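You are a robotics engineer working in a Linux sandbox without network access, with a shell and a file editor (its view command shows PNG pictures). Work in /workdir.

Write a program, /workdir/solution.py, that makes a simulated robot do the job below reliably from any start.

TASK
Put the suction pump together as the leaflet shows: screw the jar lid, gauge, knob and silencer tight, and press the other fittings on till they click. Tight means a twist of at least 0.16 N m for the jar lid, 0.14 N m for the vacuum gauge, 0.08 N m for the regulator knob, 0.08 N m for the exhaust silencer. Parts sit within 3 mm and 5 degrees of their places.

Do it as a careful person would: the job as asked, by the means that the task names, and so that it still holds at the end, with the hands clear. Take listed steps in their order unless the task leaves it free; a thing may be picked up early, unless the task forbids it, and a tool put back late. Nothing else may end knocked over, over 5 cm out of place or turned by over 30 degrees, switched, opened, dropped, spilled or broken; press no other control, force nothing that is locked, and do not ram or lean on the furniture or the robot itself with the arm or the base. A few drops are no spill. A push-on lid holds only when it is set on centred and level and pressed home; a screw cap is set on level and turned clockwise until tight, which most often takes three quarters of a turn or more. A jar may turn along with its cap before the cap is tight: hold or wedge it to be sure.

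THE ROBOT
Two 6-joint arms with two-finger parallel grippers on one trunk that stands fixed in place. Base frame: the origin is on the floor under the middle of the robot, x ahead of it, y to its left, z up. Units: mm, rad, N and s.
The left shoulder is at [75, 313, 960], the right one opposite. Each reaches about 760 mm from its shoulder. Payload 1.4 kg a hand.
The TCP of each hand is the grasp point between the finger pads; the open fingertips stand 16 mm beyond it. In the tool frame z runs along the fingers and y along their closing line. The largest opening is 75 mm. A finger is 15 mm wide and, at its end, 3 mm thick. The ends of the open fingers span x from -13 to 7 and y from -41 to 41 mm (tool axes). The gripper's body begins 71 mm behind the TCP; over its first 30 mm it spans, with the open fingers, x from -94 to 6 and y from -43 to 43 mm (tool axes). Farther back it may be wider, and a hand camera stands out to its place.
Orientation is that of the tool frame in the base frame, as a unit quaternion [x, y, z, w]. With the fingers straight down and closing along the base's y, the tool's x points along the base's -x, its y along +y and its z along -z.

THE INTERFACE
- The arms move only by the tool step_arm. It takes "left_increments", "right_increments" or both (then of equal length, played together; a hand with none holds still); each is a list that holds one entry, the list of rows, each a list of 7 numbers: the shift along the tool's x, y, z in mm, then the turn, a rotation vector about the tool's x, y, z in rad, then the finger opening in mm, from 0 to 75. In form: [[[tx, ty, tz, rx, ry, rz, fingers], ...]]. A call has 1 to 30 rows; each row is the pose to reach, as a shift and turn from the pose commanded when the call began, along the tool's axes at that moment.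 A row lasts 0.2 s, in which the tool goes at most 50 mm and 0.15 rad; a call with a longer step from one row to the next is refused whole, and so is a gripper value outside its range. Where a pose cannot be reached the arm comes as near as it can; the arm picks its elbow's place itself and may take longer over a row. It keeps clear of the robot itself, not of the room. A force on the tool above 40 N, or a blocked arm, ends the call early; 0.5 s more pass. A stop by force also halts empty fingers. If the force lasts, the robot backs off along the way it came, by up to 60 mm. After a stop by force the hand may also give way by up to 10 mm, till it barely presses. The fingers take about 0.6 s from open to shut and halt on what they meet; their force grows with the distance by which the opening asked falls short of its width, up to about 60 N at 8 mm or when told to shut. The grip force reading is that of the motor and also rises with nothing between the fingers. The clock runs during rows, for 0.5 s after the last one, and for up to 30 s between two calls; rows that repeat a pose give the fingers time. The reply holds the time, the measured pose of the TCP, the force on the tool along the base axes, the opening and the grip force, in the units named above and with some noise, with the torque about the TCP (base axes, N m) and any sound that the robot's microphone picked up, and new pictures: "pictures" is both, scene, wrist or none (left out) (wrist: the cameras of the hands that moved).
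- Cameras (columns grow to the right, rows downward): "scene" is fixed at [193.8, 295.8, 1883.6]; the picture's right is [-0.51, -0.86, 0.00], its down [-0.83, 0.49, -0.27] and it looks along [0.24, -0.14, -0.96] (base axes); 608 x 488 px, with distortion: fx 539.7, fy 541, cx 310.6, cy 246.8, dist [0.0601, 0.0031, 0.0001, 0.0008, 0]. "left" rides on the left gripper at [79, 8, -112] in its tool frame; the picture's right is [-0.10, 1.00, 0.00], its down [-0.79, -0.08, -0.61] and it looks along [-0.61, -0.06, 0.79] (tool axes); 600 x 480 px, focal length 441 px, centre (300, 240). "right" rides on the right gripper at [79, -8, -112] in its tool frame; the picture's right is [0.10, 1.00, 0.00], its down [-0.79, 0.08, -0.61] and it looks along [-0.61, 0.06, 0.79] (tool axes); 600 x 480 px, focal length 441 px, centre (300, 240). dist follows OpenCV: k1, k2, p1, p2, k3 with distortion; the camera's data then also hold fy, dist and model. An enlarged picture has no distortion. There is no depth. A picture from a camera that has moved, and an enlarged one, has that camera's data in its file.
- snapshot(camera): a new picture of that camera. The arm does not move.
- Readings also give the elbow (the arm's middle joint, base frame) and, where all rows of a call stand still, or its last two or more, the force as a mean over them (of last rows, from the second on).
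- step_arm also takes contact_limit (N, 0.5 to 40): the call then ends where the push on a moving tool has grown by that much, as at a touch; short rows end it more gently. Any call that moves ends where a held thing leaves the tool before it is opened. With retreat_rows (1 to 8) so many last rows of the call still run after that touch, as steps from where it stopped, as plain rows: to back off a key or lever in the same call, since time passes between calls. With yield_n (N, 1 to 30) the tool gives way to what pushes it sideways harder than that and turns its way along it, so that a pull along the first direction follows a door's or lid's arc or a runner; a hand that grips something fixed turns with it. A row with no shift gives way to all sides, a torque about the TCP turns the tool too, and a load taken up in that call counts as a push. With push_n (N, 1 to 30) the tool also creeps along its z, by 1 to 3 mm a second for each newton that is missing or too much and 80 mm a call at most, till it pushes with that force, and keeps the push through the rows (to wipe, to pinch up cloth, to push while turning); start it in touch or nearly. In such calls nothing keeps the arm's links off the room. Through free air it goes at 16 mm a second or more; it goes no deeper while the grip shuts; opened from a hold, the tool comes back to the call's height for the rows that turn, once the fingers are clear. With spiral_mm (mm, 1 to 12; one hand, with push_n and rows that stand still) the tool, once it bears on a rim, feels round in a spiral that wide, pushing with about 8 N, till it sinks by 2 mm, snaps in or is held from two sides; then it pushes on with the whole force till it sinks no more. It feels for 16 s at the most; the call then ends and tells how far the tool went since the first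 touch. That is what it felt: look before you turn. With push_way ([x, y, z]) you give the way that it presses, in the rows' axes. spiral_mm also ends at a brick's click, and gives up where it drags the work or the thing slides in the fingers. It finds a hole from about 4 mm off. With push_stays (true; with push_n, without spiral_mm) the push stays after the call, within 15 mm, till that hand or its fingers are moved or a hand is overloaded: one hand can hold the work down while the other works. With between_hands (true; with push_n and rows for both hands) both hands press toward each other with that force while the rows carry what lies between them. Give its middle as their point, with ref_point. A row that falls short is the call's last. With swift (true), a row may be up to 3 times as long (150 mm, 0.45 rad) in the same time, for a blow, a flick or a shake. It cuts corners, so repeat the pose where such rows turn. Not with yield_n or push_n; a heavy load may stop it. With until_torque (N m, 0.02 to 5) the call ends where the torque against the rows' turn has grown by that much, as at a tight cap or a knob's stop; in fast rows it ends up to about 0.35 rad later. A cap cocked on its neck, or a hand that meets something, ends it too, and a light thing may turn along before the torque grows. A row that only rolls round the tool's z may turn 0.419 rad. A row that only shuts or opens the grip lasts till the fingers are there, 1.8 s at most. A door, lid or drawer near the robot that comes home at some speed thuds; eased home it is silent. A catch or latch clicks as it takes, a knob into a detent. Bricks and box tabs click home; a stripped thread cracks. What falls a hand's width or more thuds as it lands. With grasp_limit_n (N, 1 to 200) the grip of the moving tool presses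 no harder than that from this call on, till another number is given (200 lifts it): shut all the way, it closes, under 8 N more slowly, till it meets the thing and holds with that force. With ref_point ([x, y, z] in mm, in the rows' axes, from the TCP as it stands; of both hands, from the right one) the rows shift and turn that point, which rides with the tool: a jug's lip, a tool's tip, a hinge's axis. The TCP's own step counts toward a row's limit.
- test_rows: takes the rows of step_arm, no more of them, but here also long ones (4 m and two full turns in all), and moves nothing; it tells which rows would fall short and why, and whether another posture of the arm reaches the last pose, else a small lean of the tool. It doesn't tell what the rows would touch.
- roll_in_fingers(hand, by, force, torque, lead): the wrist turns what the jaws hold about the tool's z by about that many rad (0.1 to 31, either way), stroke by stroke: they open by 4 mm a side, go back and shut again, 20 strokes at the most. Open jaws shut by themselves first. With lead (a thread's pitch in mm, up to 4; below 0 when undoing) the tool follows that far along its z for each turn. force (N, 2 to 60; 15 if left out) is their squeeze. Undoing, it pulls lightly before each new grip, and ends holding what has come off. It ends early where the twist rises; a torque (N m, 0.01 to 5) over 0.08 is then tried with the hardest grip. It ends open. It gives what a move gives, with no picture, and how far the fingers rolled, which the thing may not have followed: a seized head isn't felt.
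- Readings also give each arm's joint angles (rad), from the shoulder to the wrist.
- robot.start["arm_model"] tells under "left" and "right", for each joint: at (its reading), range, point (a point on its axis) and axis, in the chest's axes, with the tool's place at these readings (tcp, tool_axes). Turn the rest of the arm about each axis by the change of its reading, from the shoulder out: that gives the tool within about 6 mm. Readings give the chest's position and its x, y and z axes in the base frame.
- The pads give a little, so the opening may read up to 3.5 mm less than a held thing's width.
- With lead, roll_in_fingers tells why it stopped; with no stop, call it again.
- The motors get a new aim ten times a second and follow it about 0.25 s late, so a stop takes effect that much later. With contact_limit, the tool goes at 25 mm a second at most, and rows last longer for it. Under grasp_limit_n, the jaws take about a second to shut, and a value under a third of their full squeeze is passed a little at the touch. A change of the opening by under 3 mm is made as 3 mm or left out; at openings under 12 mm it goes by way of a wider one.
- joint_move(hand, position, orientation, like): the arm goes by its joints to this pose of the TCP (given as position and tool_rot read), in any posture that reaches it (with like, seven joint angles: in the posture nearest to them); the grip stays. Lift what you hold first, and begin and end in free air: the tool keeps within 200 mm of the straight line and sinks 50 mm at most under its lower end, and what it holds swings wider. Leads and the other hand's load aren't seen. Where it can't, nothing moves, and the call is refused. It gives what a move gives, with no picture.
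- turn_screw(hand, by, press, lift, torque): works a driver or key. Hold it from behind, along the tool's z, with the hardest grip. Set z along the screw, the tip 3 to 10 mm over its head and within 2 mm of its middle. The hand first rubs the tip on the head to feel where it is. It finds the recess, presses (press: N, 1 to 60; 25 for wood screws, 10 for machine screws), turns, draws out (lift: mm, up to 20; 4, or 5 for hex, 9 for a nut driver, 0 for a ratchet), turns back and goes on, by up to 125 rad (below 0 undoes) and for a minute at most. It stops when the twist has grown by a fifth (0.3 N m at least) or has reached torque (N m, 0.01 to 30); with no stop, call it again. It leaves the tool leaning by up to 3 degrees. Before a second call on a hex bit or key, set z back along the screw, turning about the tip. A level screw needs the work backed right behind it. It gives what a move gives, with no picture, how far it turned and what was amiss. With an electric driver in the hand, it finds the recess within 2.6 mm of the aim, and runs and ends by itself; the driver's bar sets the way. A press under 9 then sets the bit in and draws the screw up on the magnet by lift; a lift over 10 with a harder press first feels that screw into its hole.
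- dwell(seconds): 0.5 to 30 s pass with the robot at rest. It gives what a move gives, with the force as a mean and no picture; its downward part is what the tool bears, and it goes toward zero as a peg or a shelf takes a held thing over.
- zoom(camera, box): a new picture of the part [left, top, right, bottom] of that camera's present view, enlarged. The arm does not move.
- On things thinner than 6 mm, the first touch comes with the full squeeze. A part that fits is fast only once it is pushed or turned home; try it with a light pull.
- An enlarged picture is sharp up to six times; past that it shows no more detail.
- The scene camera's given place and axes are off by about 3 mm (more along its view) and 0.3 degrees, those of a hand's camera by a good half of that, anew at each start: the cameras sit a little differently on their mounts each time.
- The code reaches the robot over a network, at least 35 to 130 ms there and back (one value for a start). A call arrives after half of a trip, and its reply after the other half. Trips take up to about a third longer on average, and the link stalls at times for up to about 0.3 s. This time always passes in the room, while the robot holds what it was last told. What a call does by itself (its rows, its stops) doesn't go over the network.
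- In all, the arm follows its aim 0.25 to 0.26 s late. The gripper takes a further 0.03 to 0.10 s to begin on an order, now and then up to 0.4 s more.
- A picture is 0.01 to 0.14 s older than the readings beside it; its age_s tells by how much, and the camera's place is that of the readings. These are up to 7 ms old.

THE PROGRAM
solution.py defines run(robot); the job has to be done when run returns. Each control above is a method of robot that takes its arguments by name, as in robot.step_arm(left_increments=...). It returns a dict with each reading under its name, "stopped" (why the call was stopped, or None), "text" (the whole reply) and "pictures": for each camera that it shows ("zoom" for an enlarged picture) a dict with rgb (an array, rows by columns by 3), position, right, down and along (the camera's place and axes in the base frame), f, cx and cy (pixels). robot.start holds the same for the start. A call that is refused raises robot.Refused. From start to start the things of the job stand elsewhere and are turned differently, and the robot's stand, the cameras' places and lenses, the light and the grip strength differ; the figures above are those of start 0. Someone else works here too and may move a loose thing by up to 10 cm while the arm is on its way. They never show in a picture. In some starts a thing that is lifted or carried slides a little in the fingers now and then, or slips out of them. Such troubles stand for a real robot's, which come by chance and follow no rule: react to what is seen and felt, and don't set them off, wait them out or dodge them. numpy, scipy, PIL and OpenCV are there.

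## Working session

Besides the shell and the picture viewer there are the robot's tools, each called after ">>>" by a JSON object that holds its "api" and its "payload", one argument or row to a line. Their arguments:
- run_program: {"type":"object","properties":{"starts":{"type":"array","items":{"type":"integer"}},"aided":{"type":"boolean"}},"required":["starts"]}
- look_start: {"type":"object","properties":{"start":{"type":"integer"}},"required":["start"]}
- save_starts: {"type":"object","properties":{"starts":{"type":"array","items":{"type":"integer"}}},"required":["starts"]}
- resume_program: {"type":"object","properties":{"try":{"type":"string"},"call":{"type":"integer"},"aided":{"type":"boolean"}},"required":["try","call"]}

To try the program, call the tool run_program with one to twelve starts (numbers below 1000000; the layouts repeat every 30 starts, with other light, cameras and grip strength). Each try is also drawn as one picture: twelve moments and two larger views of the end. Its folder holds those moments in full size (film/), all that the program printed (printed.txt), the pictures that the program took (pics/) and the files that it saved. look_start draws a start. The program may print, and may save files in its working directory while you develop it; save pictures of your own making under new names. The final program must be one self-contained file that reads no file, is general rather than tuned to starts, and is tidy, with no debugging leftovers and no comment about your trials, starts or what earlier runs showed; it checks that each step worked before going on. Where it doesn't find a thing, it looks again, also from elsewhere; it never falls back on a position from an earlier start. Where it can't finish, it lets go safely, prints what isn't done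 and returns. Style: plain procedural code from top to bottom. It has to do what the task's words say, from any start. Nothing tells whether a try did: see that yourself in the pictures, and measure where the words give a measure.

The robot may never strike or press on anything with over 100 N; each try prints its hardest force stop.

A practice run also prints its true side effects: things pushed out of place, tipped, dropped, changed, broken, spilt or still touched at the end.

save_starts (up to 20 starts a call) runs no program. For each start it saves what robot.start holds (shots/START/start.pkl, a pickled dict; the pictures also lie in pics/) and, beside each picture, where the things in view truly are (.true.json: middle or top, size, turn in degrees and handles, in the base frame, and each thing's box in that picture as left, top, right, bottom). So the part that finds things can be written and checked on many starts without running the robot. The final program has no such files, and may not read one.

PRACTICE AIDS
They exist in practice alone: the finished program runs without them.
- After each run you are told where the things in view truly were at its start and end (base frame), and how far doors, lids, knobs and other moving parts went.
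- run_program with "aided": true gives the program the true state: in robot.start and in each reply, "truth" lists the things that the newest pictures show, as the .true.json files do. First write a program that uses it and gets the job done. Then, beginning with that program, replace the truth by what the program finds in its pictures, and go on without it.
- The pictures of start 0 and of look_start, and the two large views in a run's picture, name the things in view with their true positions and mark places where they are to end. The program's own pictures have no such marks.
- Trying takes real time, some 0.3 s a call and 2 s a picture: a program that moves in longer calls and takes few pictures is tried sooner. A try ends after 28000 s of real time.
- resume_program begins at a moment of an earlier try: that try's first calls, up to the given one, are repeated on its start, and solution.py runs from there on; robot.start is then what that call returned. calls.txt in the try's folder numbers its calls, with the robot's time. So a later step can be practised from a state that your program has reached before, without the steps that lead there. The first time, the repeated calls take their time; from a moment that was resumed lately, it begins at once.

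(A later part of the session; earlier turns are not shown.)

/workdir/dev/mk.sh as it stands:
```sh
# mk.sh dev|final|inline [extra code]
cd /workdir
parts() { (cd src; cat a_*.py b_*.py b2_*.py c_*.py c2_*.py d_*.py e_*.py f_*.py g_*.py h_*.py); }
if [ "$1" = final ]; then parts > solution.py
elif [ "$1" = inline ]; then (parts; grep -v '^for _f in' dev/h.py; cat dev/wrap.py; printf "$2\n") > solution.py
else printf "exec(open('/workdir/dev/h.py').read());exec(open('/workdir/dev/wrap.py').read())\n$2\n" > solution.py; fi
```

```bash
cd /workdir && cat src/g_hands.py
```

```text
# ---------------------------------------------------------------- looking closely

IN_HAND = (1, 0.3, 1, 0.006, 0.008, 0.006)
SLID = (8, 0.5, 8, 0.03, 0.3, 0.03)
OFFERED = (5, 5, 5, 0.02, 0.02, 0.02)
UNTOUCHED = (3.5, 3.5, 0.3, 0.004, 0.004, 0.06)
SEATED = (1, 1, 3, 0.02, 0.02, 0.05)
TURNING = (0.7, 0.7, 0.7, 0.005, 0.005, 0.2)


def anchors():
    """The things whose places are sure, with how far each may still be off."""
    return {**dict.fromkeys(LANDMARKS, SETTLED), **dict.fromkeys(world["fitted"], FIXED)}


def refit(name, view):
    """Fits a held part to a view where it was, or as having slid or swung in the fingers if that is clearly better."""
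    was, pivot = pose_of(name), pose_of(parent_of(name)) @ pose(None, PAD)
    near = best_of(name, [was], [view], IN_HAND, MEDIUM)
    trials = [(max(near + 0.08, KINDS[name]["proof"] - 0.05), world["things"][name])]
    for angle in [0] if name == "ball" else np.linspace(-0.6, 0.6, 7):
        share = best_of(name, [pivot @ pose(rot_y(angle)) @ inverse(pivot) @ was], [view], SLID, WIDE)
        slip = difference(pose_of(name) @ inverse(was) @ pivot, pivot)
        trials.append((share - length(slip * (0.006, 0.006, 0.006, 0.45, 0.45, 0.45)), world["things"][name]))
    world["things"][name] = max(trials, key=lambda trial: trial[0])[1]


def doubt(name):
    """Calls for a search for a thing that doesn't show, unless one has just borne its place out."""
    place = middle_of(name)
    if length(world["doubted"].get(name, 0) - place) > 8:
        world["doubted"][name] = world["lost"][name] = place
        raise Setback(f"the {name} doesn't show where it was")


def look(hand):
    """Takes a picture, and corrects by it the pose of the arm and of what it holds."""
    view = snap(hand)
    if held_by(hand):
        refit(held_by(hand), view)
    pump = pose_of("pump")
    support = fit([view], anchors(), SCATTERED)
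    shares, counts = np.array([support[name] for name in ["pump"] + world["fitted"]]).T
    if counts.sum() > 100 and shares @ counts < 0.2 * counts.sum():
        put("pump", pump)
        doubt("pump")
    arms[hand]["error"] = view["error"]
    return view


def look_round(place, distances=(260, 380)):
    """Pictures of whatever is at a place from several sides, by the hand that is busy or else the nearer one."""
    hand, views = min(HANDS, key=lambda each: 0 if held_by(each) else length(shoulder(each) - place)), []
    column = np.array([[(*place[:2], floor_height(place) + height, 5)] for height in range(30, 220, 10)])
    point = column[np.argmax(clearance(column) > 0), 0, :3]
    clear_away(OTHER[hand])
    for _ in range(4):
        look_from_elsewhere(hand, point, views, None if held_by(hand) else 75, distances)
    return views


def settle(views, moved):
    """Fits views to the pump and the trays, finding anew any that has moved. Returns whether the pump shows well."""
    for name, (share, count) in fit(copies(views), dict.fromkeys(LANDMARKS, FIXED)).items():
        if name == moved or (count > 100 and share < 0.7 * KINDS[name]["proof"]):
            poses = [T for T in guesses(name, views)[:3]
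                     if name == "pump" or length(difference(T, pose_of(name)) * (1, 1, 1, 0, 0, 100)) < 150]
            best_of(name, [pose_of(name)] + poses, views, STANDING, WIDEST)
    share, count = fit(views, anchors())["pump"]
    return share * count > KINDS["pump"]["proof"] * max(count, 300)


def find_again(name, views):
    """Searches views for a lost part, first at its seat. Returns whether it was found."""
    work, seat = JOBS[name], seat_poses(name)[0]
    put(name, seat)
    near = best_views(views, middle_of(name), 4)
    poses = [shifted(seat, work[height] * UP) for height in ("rest", "entry")]
    if len(near) > 1 and best_of(name, poses, near, TUMBLED, WIDE[1:]) > KINDS[name]["proof"] + 0.08:
        if name == "gasket" and length(offset_of(name) * (1, 1, 0.4)) < 4:
            put(name, seat)
            pass_to(name, work["on"])
        if length(offset_of(name)[:2]) < 15:
            return True
    find_fallen(name, views)
    return name in world["things"]


def turns_up(name, views):
    pump_shows = settle(views, name)
    return find_again(name, views) if name in PARTS else pump_shows


def search(name):
    """Looks for a thing round its last place and then all over the table, each time also round a likely spot."""
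    if name in PARTS:
        world["things"].pop(name, None)
    views, world["unseen top"] = [], TABLE_Z + (100 if name in PARTS else 190)
    try:
        for where in ("last place", "likely spot", "everywhere", "likely spot"):
            if where == "everywhere":
                for hand in HANDS:
                    clear_away(OTHER[hand])
                    views += scan(hand)
            elif name in world["lost"]:
                views += look_round(world["lost"].pop(name))
            else:
                continue
            if views and turns_up(name, views):
                return
    finally:
        world["unseen top"] = TABLE_Z - 60


# ---------------------------------------------------------------- fine moves

LANDING = np.array([0.002, 0.004, 0.004, 0.003, 0.003, 0.003])


def trim(hand, goal, point, weights):
    """Brings the tool nearer to a goal pose with as few joints as will do, while friction holds the others."""
    arm, offset, stuck = arms[hand], pose(None, apply(inverse(goal), point)), np.zeros(6)
    weights = np.array(weights)
    for _ in range(4):
        here, before = tool_pose(arm), arm["q"]
        miss = weights * difference(goal @ offset, here @ offset)
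        effects = weights[:, None] * jacobian(hand, true_joints(hand), offset[:3, 3])
        options = [(miss @ miss - 0.6, None)]
        for count in (1, 2, 3, 4):
            for joints in map(list, combinations(range(6), count)):
                step = np.zeros(6)
                step[joints] = np.linalg.lstsq(effects[:, joints], miss, rcond=None)[0]
                scatter = ((effects * LANDING)[:, joints] ** 2).sum() / 2
                options.append((((effects @ step - miss) ** 2).sum() + scatter, step))
        step = min(options, key=lambda option: option[0])[1]
        if step is None:
            return
        lead = np.sign(step) * (1 + 0.25 * np.maximum(stuck * np.sign(step), 0))
        drive(hand, [holding(hand, before + step, lead)] * 2)
        stuck += np.sign(step) * (np.abs(arm["q"] - before) < 0.4 * np.abs(step))


def bear(hand, force):
    """Makes the arm, where it is, push down with a force."""
    arm = arms[hand]
    arm["push"] = -force * UP
    goal = holding(hand, arm["q"])
    drive(hand, np.vstack([np.linspace(arm["command"], goal, 4)[1:], goal]))


def clear_away(hand):
    if length(true_joints(hand) - PARKED) > 0.3:
        travel(hand, PARKED, rest=0)


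# ---------------------------------------------------------------- taking and letting go


def roomy_opening(T, name, width, slack):
    """The widest useful opening at which the fingers keep clear of other things."""
    openings = np.minimum(width + np.linspace(slack, 10, 4), 75)
    balls = np.array([carried(T, hand_balls(opening)) for opening in openings])
    gaps = clearance(balls + (0, 0, 9, 0), [name], 5) + clearance(balls, [name], 0)
    return float(openings[np.argmax(gaps + openings / 12)])


def approach(hand, name, index):
    """Brings the open hand to just short of a grasp, and looks."""
    goal, place = pose_of(name) @ grasps_of(name)[index], JOBS[name]["holds"][index[0]]
    slack = 14 if parent_of(name) in HANDS else place["slack"]
    travel(hand, joints_at(hand, backed(goal)), roomy_opening(goal, name, place["width"], slack))
    return look(hand)


def take(hand, name, index):
    """Closes a hand, which has approached a part, on it; a little farther back if the fingers catch more than that."""
    arm, grasp, place = arms[hand], grasps_of(name)[index], JOBS[name]["holds"][index[0]]
    goal, wide = pose_of(name) @ grasp, arm["grip"]
    goal = backed(goal, np.clip(-0.5 - clearance(carried(goal, hand_balls(wide)), [name]), 0, SHALLOWER))
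    glide(hand, [backed(goal, 30), goal])
    if length(difference(goal, tool_pose(arm))[:3]) > 12:
        raise Setback("something is in the hand's way")
    for back in (0, 2, 4):
        if back:
            set_grip(hand, wide)
        trim(hand, backed(goal, back), apply(goal, PAD), (0.6, 0.6, 1.2 if name == "ball" else 0.6, 20, 20, 20))
        held = inverse(tool_pose(arm)) @ pose_of(name)
        set_grip(hand, 0, JOBS[name]["squeeze"])
        if arm["opening"] < place["width"] + 2.4:
            break
    if not -5 < arm["opening"] - place["width"] < 2.4:
        raise Setback(f"the fingers closed to {arm['opening']:.0f} mm, which isn't its width")
    centre = apply(held, place["frame"][:3, 3])
    squared = pose(swing(held[:3, :3] @ grasp[:3, 1], np.array([0, 1.0, 0])), centre * (1, 0, 1))
    put(name, squared @ shifted(held, -centre), hand)
    arm["hold"] = place


def withdraw(hand):
    """Backs the hand off, or lifts it if it holds something, as far as it gains room by that."""
    T = tool_pose(arms[hand])
    ways = np.array([shifted(T, way * UP) if held_by(hand) else backed(T, way) for way in (60, 50, 40, 30, 15)])
    ways = ways[joint_room(hand, joints_at(hand, ways)) > -0.02]
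    if len(ways):
        glide(hand, [ways[np.rint(arm_clearance(hand, joints_at(hand, ways)) / 4).argmax()]], 16, rest=2)


def let_go(hand, name, slack=20):
    set_grip(hand, roomy_opening(tool_pose(arms[hand]), name, arms[hand]["opening"] + 2, slack))
    withdraw(hand)


def offset_of(name):
    """Where a part is in relation to its seat."""
    return pose_of(name)[:3, 3] - seat_poses(name)[0][:3, 3]


def leave_on_seat(hand, name, T):
    """Lets go of a part that is in its seat, turned about as pose T is."""
    seat = min(seat_poses(name), key=lambda seat: length(difference(seat, T)[3:]))
    put(name, shifted(seat, -46 * UP if name == "ball" else 0))
    pass_to(name, JOBS[name]["on"])
    world["lost"].pop(name, None)
    let_go(hand, name)


def lift(hand, height):
    """Lifts a held part by a height, and clear of its seat if it is in there; one that holds fast there is left."""
    name, T = held_by(hand), tool_pose(arms[hand])
    seated = length(offset_of(name)[:2]) < 15
    height = max(height, seated * (JOBS[name]["entry"] + 16 - offset_of(name)[2]))
    glide(hand, [shifted(T, height * UP)], rest=2)
    if seated and tool_pose(arms[hand])[2, 3] - T[2, 3] < 0.4 * height:
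        bear(hand, 0)
        leave_on_seat(hand, name, pose_of(name))
        raise Setback("it holds fast in its seat")


def tray_comes_along(hand, name, T):
    """Whether a picture shows that a tray has risen with the part that was lifted from pose T."""
    tray = min(TRAYS, key=lambda tray: length(middle_of(tray) - T[:3, 3]))
    view, resting = snap(hand), pose_of(tray)
    stayed = best_of(tray, [resting], [view], OFFERED, MEDIUM)
    risen = best_of(tray, [pose_of(name) @ inverse(T) @ resting], [view], OFFERED, MEDIUM)
    put(tray, resting)
    return risen > stayed


def check_place(name, view):
    """Corrects a loose part's pose by a view: by a little, or by more if that is clearly better."""
    was, place = pose_of(name), middle_of(name)
    far, T = best_of(name, [was], [view], RESTING, WIDE[1:]), pose_of(name)
    near = best_of(name, [was], [view], UNTOUCHED, SCATTERED)
    if max(near, far) < 0.7 * KINDS[name]["proof"]:
        put(name, was)
        doubt(name)
    elif far > near + 0.06:
        put(name, T)
    if length(middle_of(name) - place) > 8:
        raise Setback("it has shifted")
    world["doubted"].pop(name, None)


def pick(name):
    """Picks a loose part up, after a last look at it."""
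    hand, index, world["change"] = choose_grasp(name)
    clear_away(OTHER[hand])
    check_place(name, approach(hand, name, index))
    take(hand, name, index)
    T = pose_of(name)
    lift(hand, 45)
    if pose_of(name)[2, 3] - T[2, 3] < 38 and tray_comes_along(hand, name, T):
        glide(hand, [T @ grasp_on(name)], 8)
        put(name, T)
        let_go(hand, name)
        raise Setback("it has jammed in its tray")


def bring(hand, name, T):
    """Carries a part to pose T and looks at it there; what doesn't show in the fingers as it should is laid aside."""
    travel(hand, joints_at(hand, T @ grasp_on(name)))
    share, count = fit([look(hand)], {name: FIXED}, (1,), steady=True)[name]
    if count > 20 and share < 0.06:
        lay_aside(hand, name)
        lose(name)
        raise Setback("it doesn't show in the fingers")


def hand_over(hand, name, index, T):
    """Holds a part out at pose T, where the other hand takes it with a grasp."""
    bring(hand, name, T)
    view = approach(OTHER[hand], name, index)
    held = dict(world["things"][name])
    best_of(name, [pose_of(name)], [view], OFFERED, WIDE)
    try:
        take(OTHER[hand], name, index)
    except Setback:
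        world["things"][name] = held
        raise
    let_go(hand, name, 10)


def set_down(hand, name, T):
    """Sets a held part down at pose T."""
    travel(hand, joints_at(hand, shifted(T, 35 * UP) @ grasp_on(name)))
    look(hand)
    goal = T @ grasp_on(name)
    glide(hand, [shifted(goal, 8 * UP)], rest=0)
    glide(hand, [shifted(goal, -2 * UP)], 4)
    put(name, resting_pose(name, T[:3, :3], middle_of(name)))
    let_go(hand, name)


def change_grasp(hand, name):
    """Passes a part that can't be fitted as it is held to the other hand, or stands it where it can be taken anew."""
    for seats, way in product(seat_choices(name), sorted(CHANGES, key=lambda way: way != world["change"])):
        plan = plan_change(way, hand, name, grasp_on(name), arms[hand]["hold"]["width"], seats)
        if plan:
            world["change"] = None
            index, T = plan
            return set_down(hand, name, T) if index is None else hand_over(hand, name, index, T)
    lay_aside(hand, name)


def lay_aside(hand, name):
    """Lays a held part on a free place: so that it rests there, or else with the hand coming straight down."""
    grasp = grasp_on(name)
    for R in ways_to_rest(name, grasp) + [DOWN @ grasp[:3, :3].T]:
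        T = plan_setting_down(hand, name, grasp, arms[hand]["opening"], R)
        if T is not None:
            return set_down(hand, name, T)
    raise Setback("there is no free place for it")


def tow_pump(hand, index, way):
    """Pulls the pump a little nearer by one of its sockets or studs."""
    clear_away(OTHER[hand])
    approach(hand, "pump", index)
    T = pose_of("pump")
    take(hand, "pump", index)
    put("pump", T)
    world["lost"]["pump"] = middle_of("pump")
    begun, hinges, _ = chain(hand, true_joints(hand))
    arms[hand]["push"] = 20 * unit(hinges[3] - begun[:3, 3])
    glide(hand, [shifted(tool_pose(arms[hand]), 1.15 * way)], 3)
    bear(hand, 0)
    put("pump", shifted(T, (forward(hand, true_joints(hand)) - begun)[:3, 3] * (1, 1, 0)))
    let_go(hand, "pump")


# ---------------------------------------------------------------- putting on

TIGHT = 0.3  # The growth of torque (N m) that means a tight thread.
TWIST = 1250  # The squeeze times width (N mm) under which the pads slip at about twice that torque.


def tool_over(name, seat, height, yaw=0.0):
    return shifted(seat_poses(name)[seat], height * UP) @ pose(rot_z(yaw)) @ grasp_on(name)


def clicked():
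    return "snap" in world["heard"]


def lower(hand, name, seat, height, aside, pace):
    """Lets a held part down to a height over its seat, with a little twist to and fro if a sliding fit sticks."""
    glide(hand, [shifted(tool_over(name, seat, height), aside)], pace)
    if JOBS[name]["way"] == "set" and offset_of(name)[2] > height + 8:
        glide(hand, [shifted(tool_over(name, seat, height, yaw), aside) for yaw in (0.07, -0.07, 0)], 5)


def lead_in(hand, name, seat, aside):
    """Holds a part just over its seat, looks, and lets it down gently. Returns whether it went in."""
    way, entry, rest = (JOBS[name][key] for key in ("way", "entry", "rest"))
    glide(hand, [tool_over(name, seat, entry + 16), tool_over(name, seat, entry + 5)], rest=2)
    look(hand)
    keyed = KINDS[name]["period"] and way != "screw"
    goal = shifted(tool_over(name, seat, entry + 5), aside)
    trim(hand, goal, pose_of(name)[:3, 3], (1.3, 1.3, 0.2, 35, 35, 55 if keyed else 1))
    if way == "set":
        lower(hand, name, seat, entry - 16, aside, 4)
        if offset_of(name)[2] > entry - 5:
            return False
    lower(hand, name, seat, rest - 4, aside, 7 if way == "set" else 4)
    return length(offset_of(name)[:2]) < 8 and offset_of(name)[2] < max(entry + 1, rest + 2)


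def push_down(hand, forces, done):
    """Pushes down harder and harder, until that is done or the arm no longer bears up."""
    for force in np.unique(np.minimum(forces, hardest_push(hand, true_joints(hand)))):
        bear(hand, force)
        if done() or not 0.5 * force - 5 < arms[hand]["force"][2] < 33:
            break
    bear(hand, 0)


def press_home(hand, name):
    """Pushes a held part down till it clicks or is at the bottom of its seat. Returns whether it went home."""
    if JOBS[name]["way"] == "set":
        push_down(hand, (11, 19, 28), lambda: offset_of(name)[2] < 1)
        return abs(offset_of(name)[2]) < 4
    if not clicked():
        set_grip(hand, 0)
        push_down(hand, (7, 14, 20, 25, 30, 34, 38), clicked)
    return clicked()


def press_again(name):
    """Takes a new grasp on a part that sticks on its seat and presses it home. Returns the hand that did so."""
    hand, index = plan_pressing(name)
    seat = pose_of(name)
    clear_away(OTHER[hand])
    best_of(name, [shifted(seat, 4 * UP)], [approach(hand, name, index)], SEATED, MEDIUM)
    take(hand, name, index)
    try:
        press_home(hand, name)
    finally:
        leave_on_seat(hand, name, seat)
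    return hand


def tamp(name):
    """Presses a ring that lies on its seat home with the tips of half-open fingers. Returns the hand that did so."""
    hand, grasp = plan_tamping(name, 36)
    clear_away(OTHER[hand])
    travel(hand, joints_at(hand, shifted(pose_of(name) @ grasp, 26 * UP)), 36)
    look(hand)
    T = pose_of(name) @ grasp
    trim(hand, shifted(T, 22 * UP), apply(T, PAD), (0.8, 0.8, 0.2, 10, 10, 1))
    glide(hand, [shifted(T, 3 * UP)], 4)
    for force in (12, 20, 28, 0):
        bear(hand, min(force, hardest_push(hand, true_joints(hand))))
    withdraw(hand)
    return hand


def turn(hand, name, T, angles, pace, rest=0, **options):
    """Takes the tool round a seat, by angles counted clockwise from pose T. Returns whether torque stopped it."""
    centre = pose(None, seat_poses(name)[0][:3, 3])
    poses = centre @ pose(rot_z(-angles)) @ inverse(centre) @ T
    return drive(hand, commands_along(hand, joints_at(hand, poses), pace, rest), **options)


def grip_anew(hand, name):
    """Opens the fingers so that a part in its seat can right itself, and closes them again."""
    T = pose_of(name)
    set_grip(hand, min(arms[hand]["opening"] + 8, 75))
    set_grip(hand, 0, JOBS[name]["squeeze"])
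    put(name, pose(swing(T[:3, 2], UP) @ T[:3, :3], T[:3, 3]))
    pass_to(name, hand)


def start_thread(hand, name, seat):
    """Turns a part on to its thread under a light push. Returns whether it then withstands a light pull."""
    arm, T = arms[hand], shifted(tool_over(name, seat, 0), offset_of(name))
    costs = pose_costs(hand, seat_poses(name) @ grasp_on(name), arm["opening"], [name], 2)
    arm["push"] = -4 * UP
    turn(hand, name, T, np.linspace(0.05, STEP * np.clip(stroke_lengths(costs)[seat], 1, 3), 8), 25, until_torque=TIGHT)
    arm["push"] = 0 * UP
    if JOBS[name]["on"] == "pump":
        T = tool_pose(arm)
        glide(hand, [shifted(T, 9 * UP)], 5)
        if tool_pose(arm)[2, 3] - T[2, 3] > 5:
            return False
    bear(hand, 0)
    return True


def insert(hand, name, seat):
    """Lets a part into its seat and presses it home or starts its thread; if that fails, again a little to the side."""
    way = JOBS[name]["way"]
    for k in range(5):
        aside = rot_z(2.4 * k) @ (np.sqrt(max(k - 1, 0)), 0, 0)
        if lead_in(hand, name, seat, aside) or clicked():
            if way == "screw" and k > 0 and offset_of(name)[2] < JOBS[name]["rest"] + 2:
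                grip_anew(hand, name)
            if name == "wand" and offset_of(name)[2] < 9:
                return trim(hand, tool_over(name, seat, 2), pose_of(name)[:3, 3], (1, 1, 0.5, 50, 50, 1))
            if way == "lay" or (start_thread(hand, name, seat) if way == "screw" else press_home(hand, name)):
                return
        if way == "screw" or k == 4:
            lift(hand, 22)
    world["change"] = "hand over"
    raise Setback("it doesn't go in")


def put_on(hand, name, seat):
    """Brings a held part to its seat, puts it in and lets go. One that has clicked or dropped in counts as put on."""
    work = JOBS[name]
    bring(hand, name, shifted(seat_poses(name)[seat], (work["entry"] + 22) * UP))
    world["heard"] = ""
    try:
        insert(hand, name, seat)
    except Setback:
        if not clicked() and (held_by(hand) or work["way"] in ("screw", "press")):
            raise
    leave_on_seat(hand, name, seat_poses(name)[seat])


def swivel(name, angle):
    """Turns a part that swivels on its seat clockwise by an angle."""
    hand, (place, lean, side), _ = plan_strokes(name)
    clear_away(OTHER[hand])
    approach(hand, name, (place, lean, side - 1))
    T = pose_of(name) @ grasps_of(name)[place, lean, side - 1]
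    glide(hand, [backed(T, 30), T])
    trim(hand, T, apply(T, PAD), (0.8, 0.8, 0.4, 20, 20, 20))
    set_grip(hand, 0, JOBS[name]["squeeze"])
    turn(hand, name, tool_pose(arms[hand]), np.array([angle]), 8, rest=2)
    let_go(hand, name)


def tighten(name):
    """Screws a started part down stroke by stroke, until two strokes running end at the torque of a tight thread."""
    hand, index, angle = plan_strokes(name)
    arm, width = arms[hand], JOBS[name]["holds"][0]["width"]
    clear_away(OTHER[hand])
    approach(hand, name, index)
    T, wide, stops = shifted(pose_of(name), 2.5 * UP) @ grasps_of(name)[index], min(width + 18, 75), 0
    glide(hand, [backed(T, 30), T])
    for _ in range(int(9 * 2 * np.pi / angle)):
        set_grip(hand, 0, TWIST / width)
        if abs(arm["opening"] - width) > 5:
            lose(name)
            raise Setback("it has come off its thread")
        stopped = turn(hand, name, T, np.linspace(0.05, angle, 30), 25 if stops else 42, until_torque=TIGHT)
        stops = stops + 1 if stopped else 0
        if stops == 2:
            let_go(hand, name)
            return hand
        set_grip(hand, wide)
        reached = angle / 2 - wrapped(heading(tool_pose(arm) @ inverse(T)) + angle / 2)
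        turn(hand, name, T, np.linspace(reached, 0, 30), 70, rest=1, swift=True)
    lose(name)
    raise Setback("it doesn't get tight")
```

```bash
cd /workdir && bash dev/mk.sh dev "run=resume('050_start123:671',['elbow'])" && cat solution.py && ls runs/050_start123 | head -40; cat dev/wrap.py
```

```text
exec(open('/workdir/dev/h.py').read());exec(open('/workdir/dev/wrap.py').read())
run=resume('050_start123:671',['elbow'])
calls.txt
cp_172.pkl
cp_242.pkl
cp_247.pkl
cp_261.pkl
cp_262.pkl
cp_273.pkl
cp_281.pkl
cp_290.pkl
cp_300.pkl
cp_301.pkl
cp_307.pkl
cp_317.pkl
cp_319.pkl
cp_325.pkl
cp_332.pkl
cp_344.pkl
cp_351.pkl
cp_362.pkl
cp_397.pkl
cp_404.pkl
cp_415.pkl
cp_444.pkl
cp_452.pkl
cp_464.pkl
cp_524.pkl
cp_532.pkl
cp_544.pkl
cp_573.pkl
cp_584.pkl
cp_594.pkl
cp_671.pkl
cp_687.pkl
cp_695.pkl
cp_701.pkl
cp_718.pkl
cp_719.pkl
cp_728.pkl
cp_734.pkl
cp_742.pkl
"""dev wrapper: exec after h.py. Proxy logs all calls; checkpoints; diagnostics."""
import json,copy,traceback
class Proxy:
    def __init__(s,robot): s.r=robot;s.start=robot.start;s.Refused=robot.Refused;s.n=0;s.log={};s.t=robot.start.get('t',0);s.real=0;s.last=robot.start;s.truth={t['name']:t for t in robot.start.get('truth',[])};s.fresh=set()
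    def __getattr__(s,name):
        def call(**kw):
            t0=time.time();s.n+=1
            r=getattr(s.r,name)(**kw);s.real+=time.time()-t0;s.t=r.get('t',s.t)
            if 'truth' in r: s.fresh={t['name'] for t in r['truth']}
            for t in r.get('truth',[]): s.truth[t['name']]=t
            s.log[s.n]=(name,kw,dict(r))
            if name=='snapshot':
                p=r['pictures'][kw['camera']];Image.fromarray(p['rgb']).save(f'snap_{s.n}.png',compress_level=1)
                s.log[s.n][2]['pictures']={kw['camera']:{k:v for k,v in p.items() if k!='rgb'}}
            if name!='snapshot':
                s.last=r
                x=[l[:110] for l in r['text'].splitlines() if 'torque grew' not in l and not l.startswith(('left_','right_','head ','chest','t:','stops so far','left joints','right joints'))]
                if x: say('TEXT',*x)
            return r
        return call
def say(*a): print('%4.0f #%d'%(world['robot'].t,world['robot'].n),*a,flush=True)
def state(): return copy.deepcopy(({k:v for k,v in world.items() if k not in('robot','views')},arms))
def checkpoint():
    R=world['robot'];pickle.dump((state(),R.n,R.truth),open(f'cp_{R.n}.pkl','wb'))
def restore(robot,path):
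    (w,a),n,truth=pickle.load(open(path,'rb'));world.update(w);arms.update(a);world.setdefault('wall',pose_of('jar tray')[1,3]+290);world['robot']=robot;robot.n=n;robot.truth={**truth,**robot.truth}
LOOKS={};MOVES=[];NOW=[None]
def off_truth(n):
    tr=world['robot'].truth
    if n is None or LONG[n] not in world['robot'].fresh or n not in world['things']: return ''
    ref=min(LANDMARKS,key=lambda l:length(middle_of(l)-middle_of(n)))
    if LONG[ref] not in tr: return ''
    t=tr[LONG[n]];G=truth_pose(tr[LONG[ref]],ref);G[2,3]=TABLE_Z;T=G@inverse(pose_of(ref))@pose_of(n)
    return 'd%s tilt %.0f/%s'%((apply(T,SHAPES[n]['middle'])-t['centre']).round().astype(int),np.degrees(tilt(T)),t.get('tilt'))
def wrap(name,after=None,before=None):
    f=globals()[name]
    def g(*a,**k):
        x=before(*a,**k) if before else None
        r=f(*a,**k)
        if after: after(r,x,*a,**k)
        return r
    globals()[name]=g
SUP={}
wrap('snap',lambda v,x,h:v.update(n=world['robot'].n,opening=arms[h]['opening']))
wrap('fit',lambda r,x,*a,**k:SUP.update(r))
def _looked(view,before,hand):
    n=world['robot'].n;m=held_by(hand)
    LOOKS[n]=(slim(view),before,state(),NOW[0],copy.deepcopy(world['robot'].truth))
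    say('look',hand[0],'pump %.2f/%d'%SUP['pump'],*(['held %.2f/%d'%SUP[m]] if m else []),off_truth(NOW[0]),'e%d'%(1e3*np.abs(view['error']).max()))
wrap('look',_looked,lambda *a:state())
def _drove(r,x,hand,commands,*_,**o):
    a=arms[hand];MOVES.append(dict(n=world['robot'].n,hand=hand,q0=x[0],c0=x[1],q=a['q'].copy(),c=a['command'].copy(),push=a['push'].copy(),rows=len(commands),by=sys._getframe(2).f_code.co_name))
wrap('drive',_drove,lambda hand,*a,**k:(arms[hand]['q'].copy(),arms[hand]['command'].copy()))
def _miss(hand,goal,point,weights):
    o=pose(None,apply(inverse(goal),point));return difference(goal@o,tool_pose(arms[hand])@o)
wrap('trim',lambda r,x,*a:say('trim',x[0][:3].round(1),'->',_miss(*a)[:3].round(1),'%.1fdeg'%np.degrees(length(_miss(*a)[3:5])),world['robot'].n-x[1]),lambda *a:(_miss(*a),world['robot'].n))
COUNT={}
def _adv(name):
    COUNT.setdefault(name+'t',world['robot'].t);checkpoint()
    assert world['robot'].t-COUNT[name+'t']<900,'abort'
    NOW[0]=name;say('==',name,parent_of(name) if name in world['things'] else 'MISSING')
wrap('advance',None,_adv)
_assemble=assemble
def assemble(name):
    COUNT.pop(name+'t',None)
    try: _assemble(name)
    except AssertionError:
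        print('x: ABORTED')
        empty_hands()
wrap('tow_pump',lambda r,x,*a:say('TEXT towed',a[0],a[1][0],middle_of('pump').round(),world['robot'].truth.get('pump unit',{}).get('centre')),lambda *a:(checkpoint(),NOW.__setitem__(0,'pump')))
wrap('choose_grasp',lambda r,x,n,*a:say('grasp',r[0],r[1][0],round(np.degrees(LEANS[r[1][1]])),r[1][2],r[2]))
wrap('shows_on_seat',lambda r,x,n,v:print('   seat',n,'%.2f'%SUP[n][0],'' if r else 'NO',off_truth(n)))
wrap('plan_strokes',lambda r,x,n:say('strokes',r[0],round(np.degrees(LEANS[r[1][1]])),round(np.degrees(r[2]))))
wrap('take',lambda r,x,h,n,i:say('took',arms[h]['opening'],x),lambda h,n,i:'%.2f/%d '%SUP[n]+off_truth(n))
wrap('lead_in',lambda r,x,h,n,*a:say('lead_in',r,offset_of(n).round(1),'F',arms[h]['force'].round()))
wrap('bear',lambda r,x,h,f,*a:say('bear',int(f),offset_of(NOW[0]).round(1) if held_by(h) else '','%.1fdeg'%np.degrees(tilt(pose_of(NOW[0]))) if held_by(h) else '','F',arms[h]['force'].round()))
wrap('turn',lambda r,x,h,n,T,an,*a,**k:k.get('swift') or say('turn',r,'%.0f/%.0f'%(np.degrees(-heading(tool_pose(arms[h])@inverse(T)))%360,np.degrees(an[-1])),'Mz',world['robot'].last[h+'_moment'][2],'grip',world['robot'].last[h+'_grip_force']))
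BEST=[]
wrap('swivel',None,lambda n,a:say('TEXT swivel %.1f'%np.degrees(a),[world['robot'].truth.get(LONG[m],{}).get('yaw') for m in (n,'lid')]))
wrap('best_of',lambda r,x,n,*a:BEST.append((r,SUP[n][1],middle_of(n)[2])))
wrap('lift',lambda r,x,h,*a:say('lifted %.0f'%(tool_pose(arms[h])[2,3]-x),*a),lambda h,*a:tool_pose(arms[h])[2,3])
wrap('tray_comes_along',lambda r,x,h,n,T:say('TEXT' if r else 'along','ALONG' if r else '',*['%.2f/%d@%.0f'%b for b in BEST[-2:]]))
def _surveyed(r,x):
    tr=world['robot'].truth;pickle.dump(([slim(v) for v in r],state(),tr),open('survey.pkl','wb'))
    say('survey',[n for n in PARTS if n not in world['things']],[(n,np.r_[versus(tr,n)].round().tolist()) for n in PARTS if tr and n in world['things'] and LONG[n] in tr and (length(versus(tr,n)[0])>5 or abs(versus(tr,n)[1])>4 or abs(versus(tr,n)[2])>6)])
wrap('survey',_surveyed)
def _found(r,x,name,views):
    if True:
        R=world['robot'];pickle.dump((name,[slim(v) for v in views],x,R.truth),open(f'find_{R.n}.pkl','wb'))
        t=R.truth.get(LONG[name],{});say('found',r,len(views),off_truth(name),t.get('centre'),t.get('tilt'))
wrap('find_again',_found,lambda *a,**k:state())
def dropping(names):
    """practice only: open the fingers part of the way to the seat"""
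    f=put_on;left=set(names);rng=np.random.default_rng(1)
    def g(hand,name,seat):
        if name not in left: return f(hand,name,seat)
        left.remove(name);a=true_joints(hand);way=np.array([a]+route(hand,joints_at(hand,tool_over(name,seat,JOBS[name]['entry']+22))))
        way=np.vstack([np.linspace(u,v,10) for u,v in zip(way,way[1:])]);way=way[1:2+int(rng.uniform(0.1,0.75)*len(way))]
        drive(hand,commands_along(hand,way,38,0));set_grip(hand,min(arms[hand]['opening']+25,75));lose(name);raise Setback('TEST DROP')
    globals()['put_on']=g
def dump():
    pickle.dump(LOOKS,open('looks.pkl','wb'));pickle.dump((MOVES,world['robot'].log),open('log.pkl','wb'))
_run=run
def dev_run(robot,body=None):
    robot=Proxy(robot);sys.stdout=open('o.txt','w');t0=time.time()
    try: (body or _run)(robot)
    except Exception: print('\n'.join(l for l in traceback.format_exc().splitlines() if l.strip(' ~^') and '<string>' not in l)[-500:])
    say('end; real %.0f in calls %.0f'%(time.time()-t0,robot.real));dump();sys.stdout.flush()
def resume(path,names):
    def body(robot):
        restore(robot,glob.glob('/workdir/runs/%s*/cp_%s.pkl'%tuple(path.split(':')))[0])
        for name in names: assemble(name)
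    return lambda robot:dev_run(robot,body)
run=dev_run
```

>>> {"api": "resume_program", "payload": {
  "try": "050_start123",
  "call": 671,
  "aided": true
}}

```text
start 123: the program ran to its end; ended at 1422 s after 38 calls; force stops 0; side effects: none; picture: runs/051_start123/film.png
truly, at the start (base frame, mm): pump unit middle [513.0, 153.0, 799.0], turned -150.0 degrees; collection jar middle [520.0, 437.0, 794.0], turned -99.0 degrees; float cage middle [641.0, 378.0, 764.0], turned 146.0 degrees; float ball middle [441.0, 360.0, 753.0], turned -87.0 degrees; jar gasket middle [436.0, 444.0, 756.0], turned -87.0 degrees; wand holster middle [624.0, 527.0, 783.0], turned 62.0 degrees; suction wand middle [584.0, -230.0, 813.0], turned -87.0 degrees; jar lid middle [426.0, 524.0, 764.0], turned -87.0 degrees; patient elbow middle [343.0, 379.0, 757.0], turned -87.0 degrees; bacteria filter middle [576.0, -104.0, 767.0], turned -139.0 degrees; link pipe middle [390.0, -260.0, 752.0], turned 2.0 degrees; vacuum gauge middle [483.0, -135.0, 759.0], turned -123.0 degrees; regulator knob middle [348.0, -207.0, 758.0], turned 94.0 degrees; exhaust silencer middle [419.0, -73.0, 756.0], turned 55.0 degrees; carrying handle middle [507.0, -228.0, 752.0], turned 166.0 degrees; jar tray middle [441.0, 445.0, 752.0], turned -87.0 degrees
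truly, at the end (base frame, mm): pump unit middle [458.0, 122.0, 799.0], turned -155.0 degrees; collection jar middle [538.0, 159.0, 810.0], turned -66.0 degrees; wand holster middle [624.0, 527.0, 783.0], turned 62.0 degrees; suction wand middle [584.0, -230.0, 813.0], turned -87.0 degrees; jar lid middle [538.0, 159.0, 870.0], turned 37.0 degrees; patient elbow middle [554.0, 137.0, 889.0], turned 40.0 degrees; bacteria filter middle [576.0, -104.0, 767.0], turned -139.0 degrees; link pipe middle [390.0, -260.0, 752.0], turned 2.0 degrees; vacuum gauge middle [348.0, 117.0, 858.0], turned -83.0 degrees; regulator knob middle [402.0, 151.0, 857.0], turned 133.0 degrees; exhaust silencer middle [370.0, 55.0, 863.0], turned -57.0 degrees; carrying handle middle [507.0, -228.0, 752.0], turned 166.0 degrees; jar tray middle [440.0, 446.0, 752.0], turned -86.0 degrees; suction pump leaflet middle [811.0, 78.0, 873.0], turned -93.0 degrees; fittings tray middle [479.0, -150.0, 762.0], turned -87.0 degrees
```

```bash
cd /workdir && cat runs/051_start123/o.txt | cut -c1-200; bash dev/mk.sh dev "run=resume('050_start123:573',['elbow'])"
```

```text
1360 #671 == elbow lid
1363 #673 look l pump 0.70/198 d[-1  1 -4] tilt 0/5 e3
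1368 #676 trim [ 1.5 -0.8 -1.6] -> [ 0.6 -0.4  0.6] 0.2deg 2
1370 #677 took 13.5 0.64/84 d[ 0  0 -1] tilt 4/5
1372 #679 bear 7 [ 0.1 -0.5  1.3] 3.5deg F [ 2. -0.  6.]
1373 #680 bear 14 [-0.9  0.5  0.5] 3.8deg F [ 0.  0. 10.]
1375 #681 TEXT heard: snap
1375 #681 bear 20 [-3.5  1.5 -5.3] 5.0deg F [-2.  2. 17.]
1376 #682 bear 0 [-0.8 -0.5 -2.3] 4.1deg F [ 3. -1.  3.]
   seat elbow 0.68  d[0 1 0] tilt 0/4
1392 #692 TEXT swivel 4.6 [44.0, 38.0]
1392 #692 strokes left 30 30
1397 #694 look l pump 0.64/163 d[0 1 0] tilt 0/4 e2
1402 #697 trim [ 0.4 -3.  -1.3] -> [-0.6 -0.3 -2. ] 1.2deg 2
1406 #699 turn False 4/5 Mz 0.11 grip 28.5
1409 #701 == elbow lid
   seat elbow 0.69  d[1 2 0] tilt 0/4
1421 #709 end; real 61 in calls 57
```

>>> {"api": "resume_program", "payload": {
  "try": "050_start123",
  "call": 573,
  "aided": true
}}

```text
start 123: the program ran to its end; ended at 1311 s after 59 calls; force stops 0; side effects: none; picture: runs/052_start123/film.png
truly, at the start (base frame, mm): pump unit middle [513.0, 153.0, 799.0], turned -150.0 degrees; collection jar middle [520.0, 437.0, 794.0], turned -99.0 degrees; float cage middle [641.0, 378.0, 764.0], turned 146.0 degrees; float ball middle [441.0, 360.0, 753.0], turned -87.0 degrees; jar gasket middle [436.0, 444.0, 756.0], turned -87.0 degrees; wand holster middle [624.0, 527.0, 783.0], turned 62.0 degrees; suction wand middle [584.0, -230.0, 813.0], turned -87.0 degrees; jar lid middle [426.0, 524.0, 764.0], turned -87.0 degrees; patient elbow middle [343.0, 379.0, 757.0], turned -87.0 degrees; bacteria filter middle [576.0, -104.0, 767.0], turned -139.0 degrees; link pipe middle [390.0, -260.0, 752.0], turned 2.0 degrees; vacuum gauge middle [483.0, -135.0, 759.0], turned -123.0 degrees; regulator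 knob middle [348.0, -207.0, 758.0], turned 94.0 degrees; exhaust silencer middle [419.0, -73.0, 756.0], turned 55.0 degrees; carrying handle middle [507.0, -228.0, 752.0], turned 166.0 degrees; jar tray middle [441.0, 445.0, 752.0], turned -87.0 degrees
truly, at the end (base frame, mm): pump unit middle [458.0, 121.0, 799.0], turned -156.0 degrees; collection jar middle [538.0, 157.0, 810.0], turned -65.0 degrees; wand holster middle [624.0, 527.0, 783.0], turned 62.0 degrees; suction wand middle [584.0, -230.0, 813.0], turned -87.0 degrees; jar lid middle [538.0, 157.0, 870.0], turned 39.0 degrees; patient elbow middle [555.0, 136.0, 889.0], turned 38.0 degrees; bacteria filter middle [576.0, -104.0, 767.0], turned -139.0 degrees; link pipe middle [390.0, -260.0, 752.0], turned 2.0 degrees; vacuum gauge middle [348.0, 117.0, 858.0], turned -84.0 degrees; regulator knob middle [403.0, 151.0, 857.0], turned 133.0 degrees; exhaust silencer middle [369.0, 54.0, 863.0], turned -57.0 degrees; carrying handle middle [507.0, -228.0, 752.0], turned 166.0 degrees; jar tray middle [440.0, 447.0, 752.0], turned -86.0 degrees; suction pump leaflet middle [811.0, 78.0, 873.0], turned -93.0 degrees
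```

```bash
cd /workdir && cat runs/052_start123/o.txt | cut -c1-200; grep -h "seat " runs/04[789]_*/o.txt runs/050_*/o.txt | sed 's/.*seat \([a-z]*\).*tilt/\1/' | sort | uniq -c | awk '{printf "%s %s x%s; ", $2,$3,$1}'
```

```text
1198 #573 == elbow None
1198 #573 grasp left 0 -11 5 set down
1203 #575 look l pump 0.44/53 d[ 2 -1  0] tilt 0/0 e1
1206 #577 trim [1.9 0.3 0.6] -> [ 0.1  0.6 -0.2] 0.2deg 1
1208 #578 took 13.3 0.57/80 d[0 1 0] tilt 0/0
1210 #579 lifted 44 45
1210 #579 == elbow left
1219 #581 look l pump 0.69/223 held 0.68/50 d[-2  1  1] tilt 0/0 e2
1226 #585 == elbow None
1226 #585 grasp left 0 30 17 None
1232 #587 look l pump 0.53/126 d[-2 -1  1] tilt 0/0 e3
1237 #590 trim [-1.1  2.7 -1.5] -> [ 0.2 -0.5  0.3] 1.1deg 2
1239 #591 took 13.7 0.46/83 d[-1 -1  0] tilt 0/0
1241 #592 lifted 43 45
1241 #592 == elbow left
1246 #594 look l pump 0.73/179 held 0.35/50 d[ 1 -2 -2] tilt 0/1 e5
1248 #596 look l pump 0.71/205 held 0.32/49 d[ 1 -1 -1] tilt 0/1 e4
1252 #599 trim [ 2.5 -2.2 -0.1] -> [-0.5 -0.4  0.5] 0.5deg 3
1254 #600 lead_in True [ 0.9 -0.8  8.3] F [-2. -0.  1.]
1257 #602 bear 7 [-0.1 -0.9  6.1] 0.3deg F [ 0. -1.  4.]
1258 #603 bear 14 [-1.7 -0.5  1. ] 0.5deg F [ 2. -0. 10.]
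1259 #604 bear 20 [-3.5  0.1 -1.8] 0.9deg F [ 1. -1. 19.]
1261 #605 TEXT heard: snap
1261 #605 bear 25 [-6.   1.  -7.9] 1.5deg F [ 2. -0. 23.]
1262 #606 bear 0 [-0.  -0.8 -3.3] 0.4deg F [ 3. -0.  3.]
1265 #608 == elbow lid
   seat elbow 0.69  d[ 0 -1  0] tilt 0/0
1282 #616 TEXT swivel -2.7 [35.0, 37.0]
1282 #616 strokes left 30 30
1288 #618 look l pump 0.70/199 d[ 0 -1  0] tilt 0/0 e5
1292 #620 trim [1.4 0.2 1.2] -> [1.  0.2 0.5] 0.0deg 1
1295 #622 turn False 358/-3 Mz -0.08 grip 25.3
1298 #624 == elbow lid
   seat elbow 0.71  d[ 0 -1  0] tilt 0/0
1311 #632 end; real 116 in calls 106
cage 0/0 x38; elbow 0/0 x19; elbow 0/1 x16; elbow 0/2 x1; elbow 0/3 x2; elbow 1/3 x2; elbow 1/4 x2; elbow 1/5 x1; filter 0/0 x10; filter 0/1 x14; filter 0/2 x13; filter 0/3 x1; gasket 0/0 x40; gauge 0/0 x38; handle 0/0 x38; holster 0/0 x43; jar 0/0 x40; knob 0/0 x38; lid 0/0 x38; pipe 0/0 x33; pipe 0/1 x5; silencer 0/0 x38; wand 0/0 x25; wand 0/1 x6; wand 0/2 x4; wand 0/3 x7; wand 0/4 x1; wand 0/5 x2; 
```

```bash
cd /workdir && grep "seat \(wand\|elbow\|filter\).*tilt ./[345]" runs/04[789]_*/o.txt runs/050_*/o.txt; cat dev/fin.py; grep -n "wand" src/f_plan.py src/b_shapes.py | head -30
```

```text
runs/047_start70/o.txt:   seat wand 0.65 NO d[1 0 0] tilt 0/5
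runs/047_start77/o.txt:   seat wand 0.53 NO d[0 0 0] tilt 0/4
runs/048_start90/o.txt:   seat elbow 0.65  d[1 1 0] tilt 0/3
runs/048_start91/o.txt:   seat wand 0.75  d[2 1 0] tilt 0/3
runs/048_start93/o.txt:   seat elbow 0.72  d[1 1 0] tilt 1/3
runs/048_start94/o.txt:   seat elbow 0.68  d[ 1 -1  0] tilt 1/3
runs/048_start96/o.txt:   seat wand 0.64 NO d[0 2 0] tilt 0/3
runs/048_start96/o.txt:   seat wand 0.68 NO d[-1  1  0] tilt 0/3
runs/049_start101/o.txt:   seat elbow 0.77  d[-1  0  0] tilt 0/3
runs/049_start104/o.txt:   seat elbow 0.58  d[0 0 0] tilt 1/4
runs/049_start106/o.txt:   seat wand 0.60 NO d[0 0 0] tilt 0/5
runs/049_start107/o.txt:   seat wand 0.63 NO d[0 1 0] tilt 0/3
runs/049_start109/o.txt:   seat wand 0.65  d[-1 -1  0] tilt 0/3
runs/050_start123/o.txt:   seat elbow 0.71  d[0 1 0] tilt 1/5
runs/050_start123/o.txt:   seat elbow 0.73  d[ 1  1 -1] tilt 1/4
runs/050_start133/o.txt:   seat wand 0.58  d[-2 -1  0] tilt 0/3
runs/050_start139/o.txt:   seat filter 0.55  d[-2  1 -1] tilt 0/3
runs/050_start139/o.txt:   seat wand 0.67 NO d[0 0 0] tilt 0/3
"""last true pose of each part against its seat"""
exec(open('/workdir/dev/h.py').read())
for d in sorted(sum([glob.glob(f'/workdir/runs/{a}*/log.pkl') for a in sys.argv[1:]],[])):
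    M,log=pickle.load(open(d,'rb'));tr={};at={};hist=[]
    for n,(name,kw,r) in log.items():
        for t in r.get('truth',[]): tr[t['name']]=t
        for t in r.get('truth',[]):
            at[t['name']]=(n,dict(tr))
            if t['name']=='suction wand' and t['centre'][2]<836 and t['centre'][2]>830 and (not hist or hist[-1][1]!=t['tilt']): hist.append((n,t['tilt']))
    o=[]
    for p in PARTS:
        if p in('ball','elbow'): continue
        n,T=at[LONG[p]];blank();G=truth_pose(T['pump unit'],'pump');G[2,3]=TABLE_Z;put('pump',G)
        for q in PARTS: put(q,seat_poses(q)[0])
        e=np.array(T[LONG[p]]['centre'])-middle_of(p);tl=T[LONG[p]]['tilt']
        if length(e)>1.9 or tl>1: o.append(f'{p}{e.round(1)}/{tl}')
    print(d.split('/')[3][4:],*o,hist)
src/f_plan.py:64:    "wand": job("set", "holster", (0, 0, 4), 81, 7,
src/b_shapes.py:173:    "wand": shape([lathe([(0, 0), (2.5, 0), (3.3, 2), (3.3, 62), (7.4, 72), (7.4, 120), (3.9, 124), (2.8, 138),
src/b_shapes.py:181:         "wand", "handle")
src/b_shapes.py:207:    "wand": kind(PURPLE, 0, 0.3, ((90, 0),)),
```

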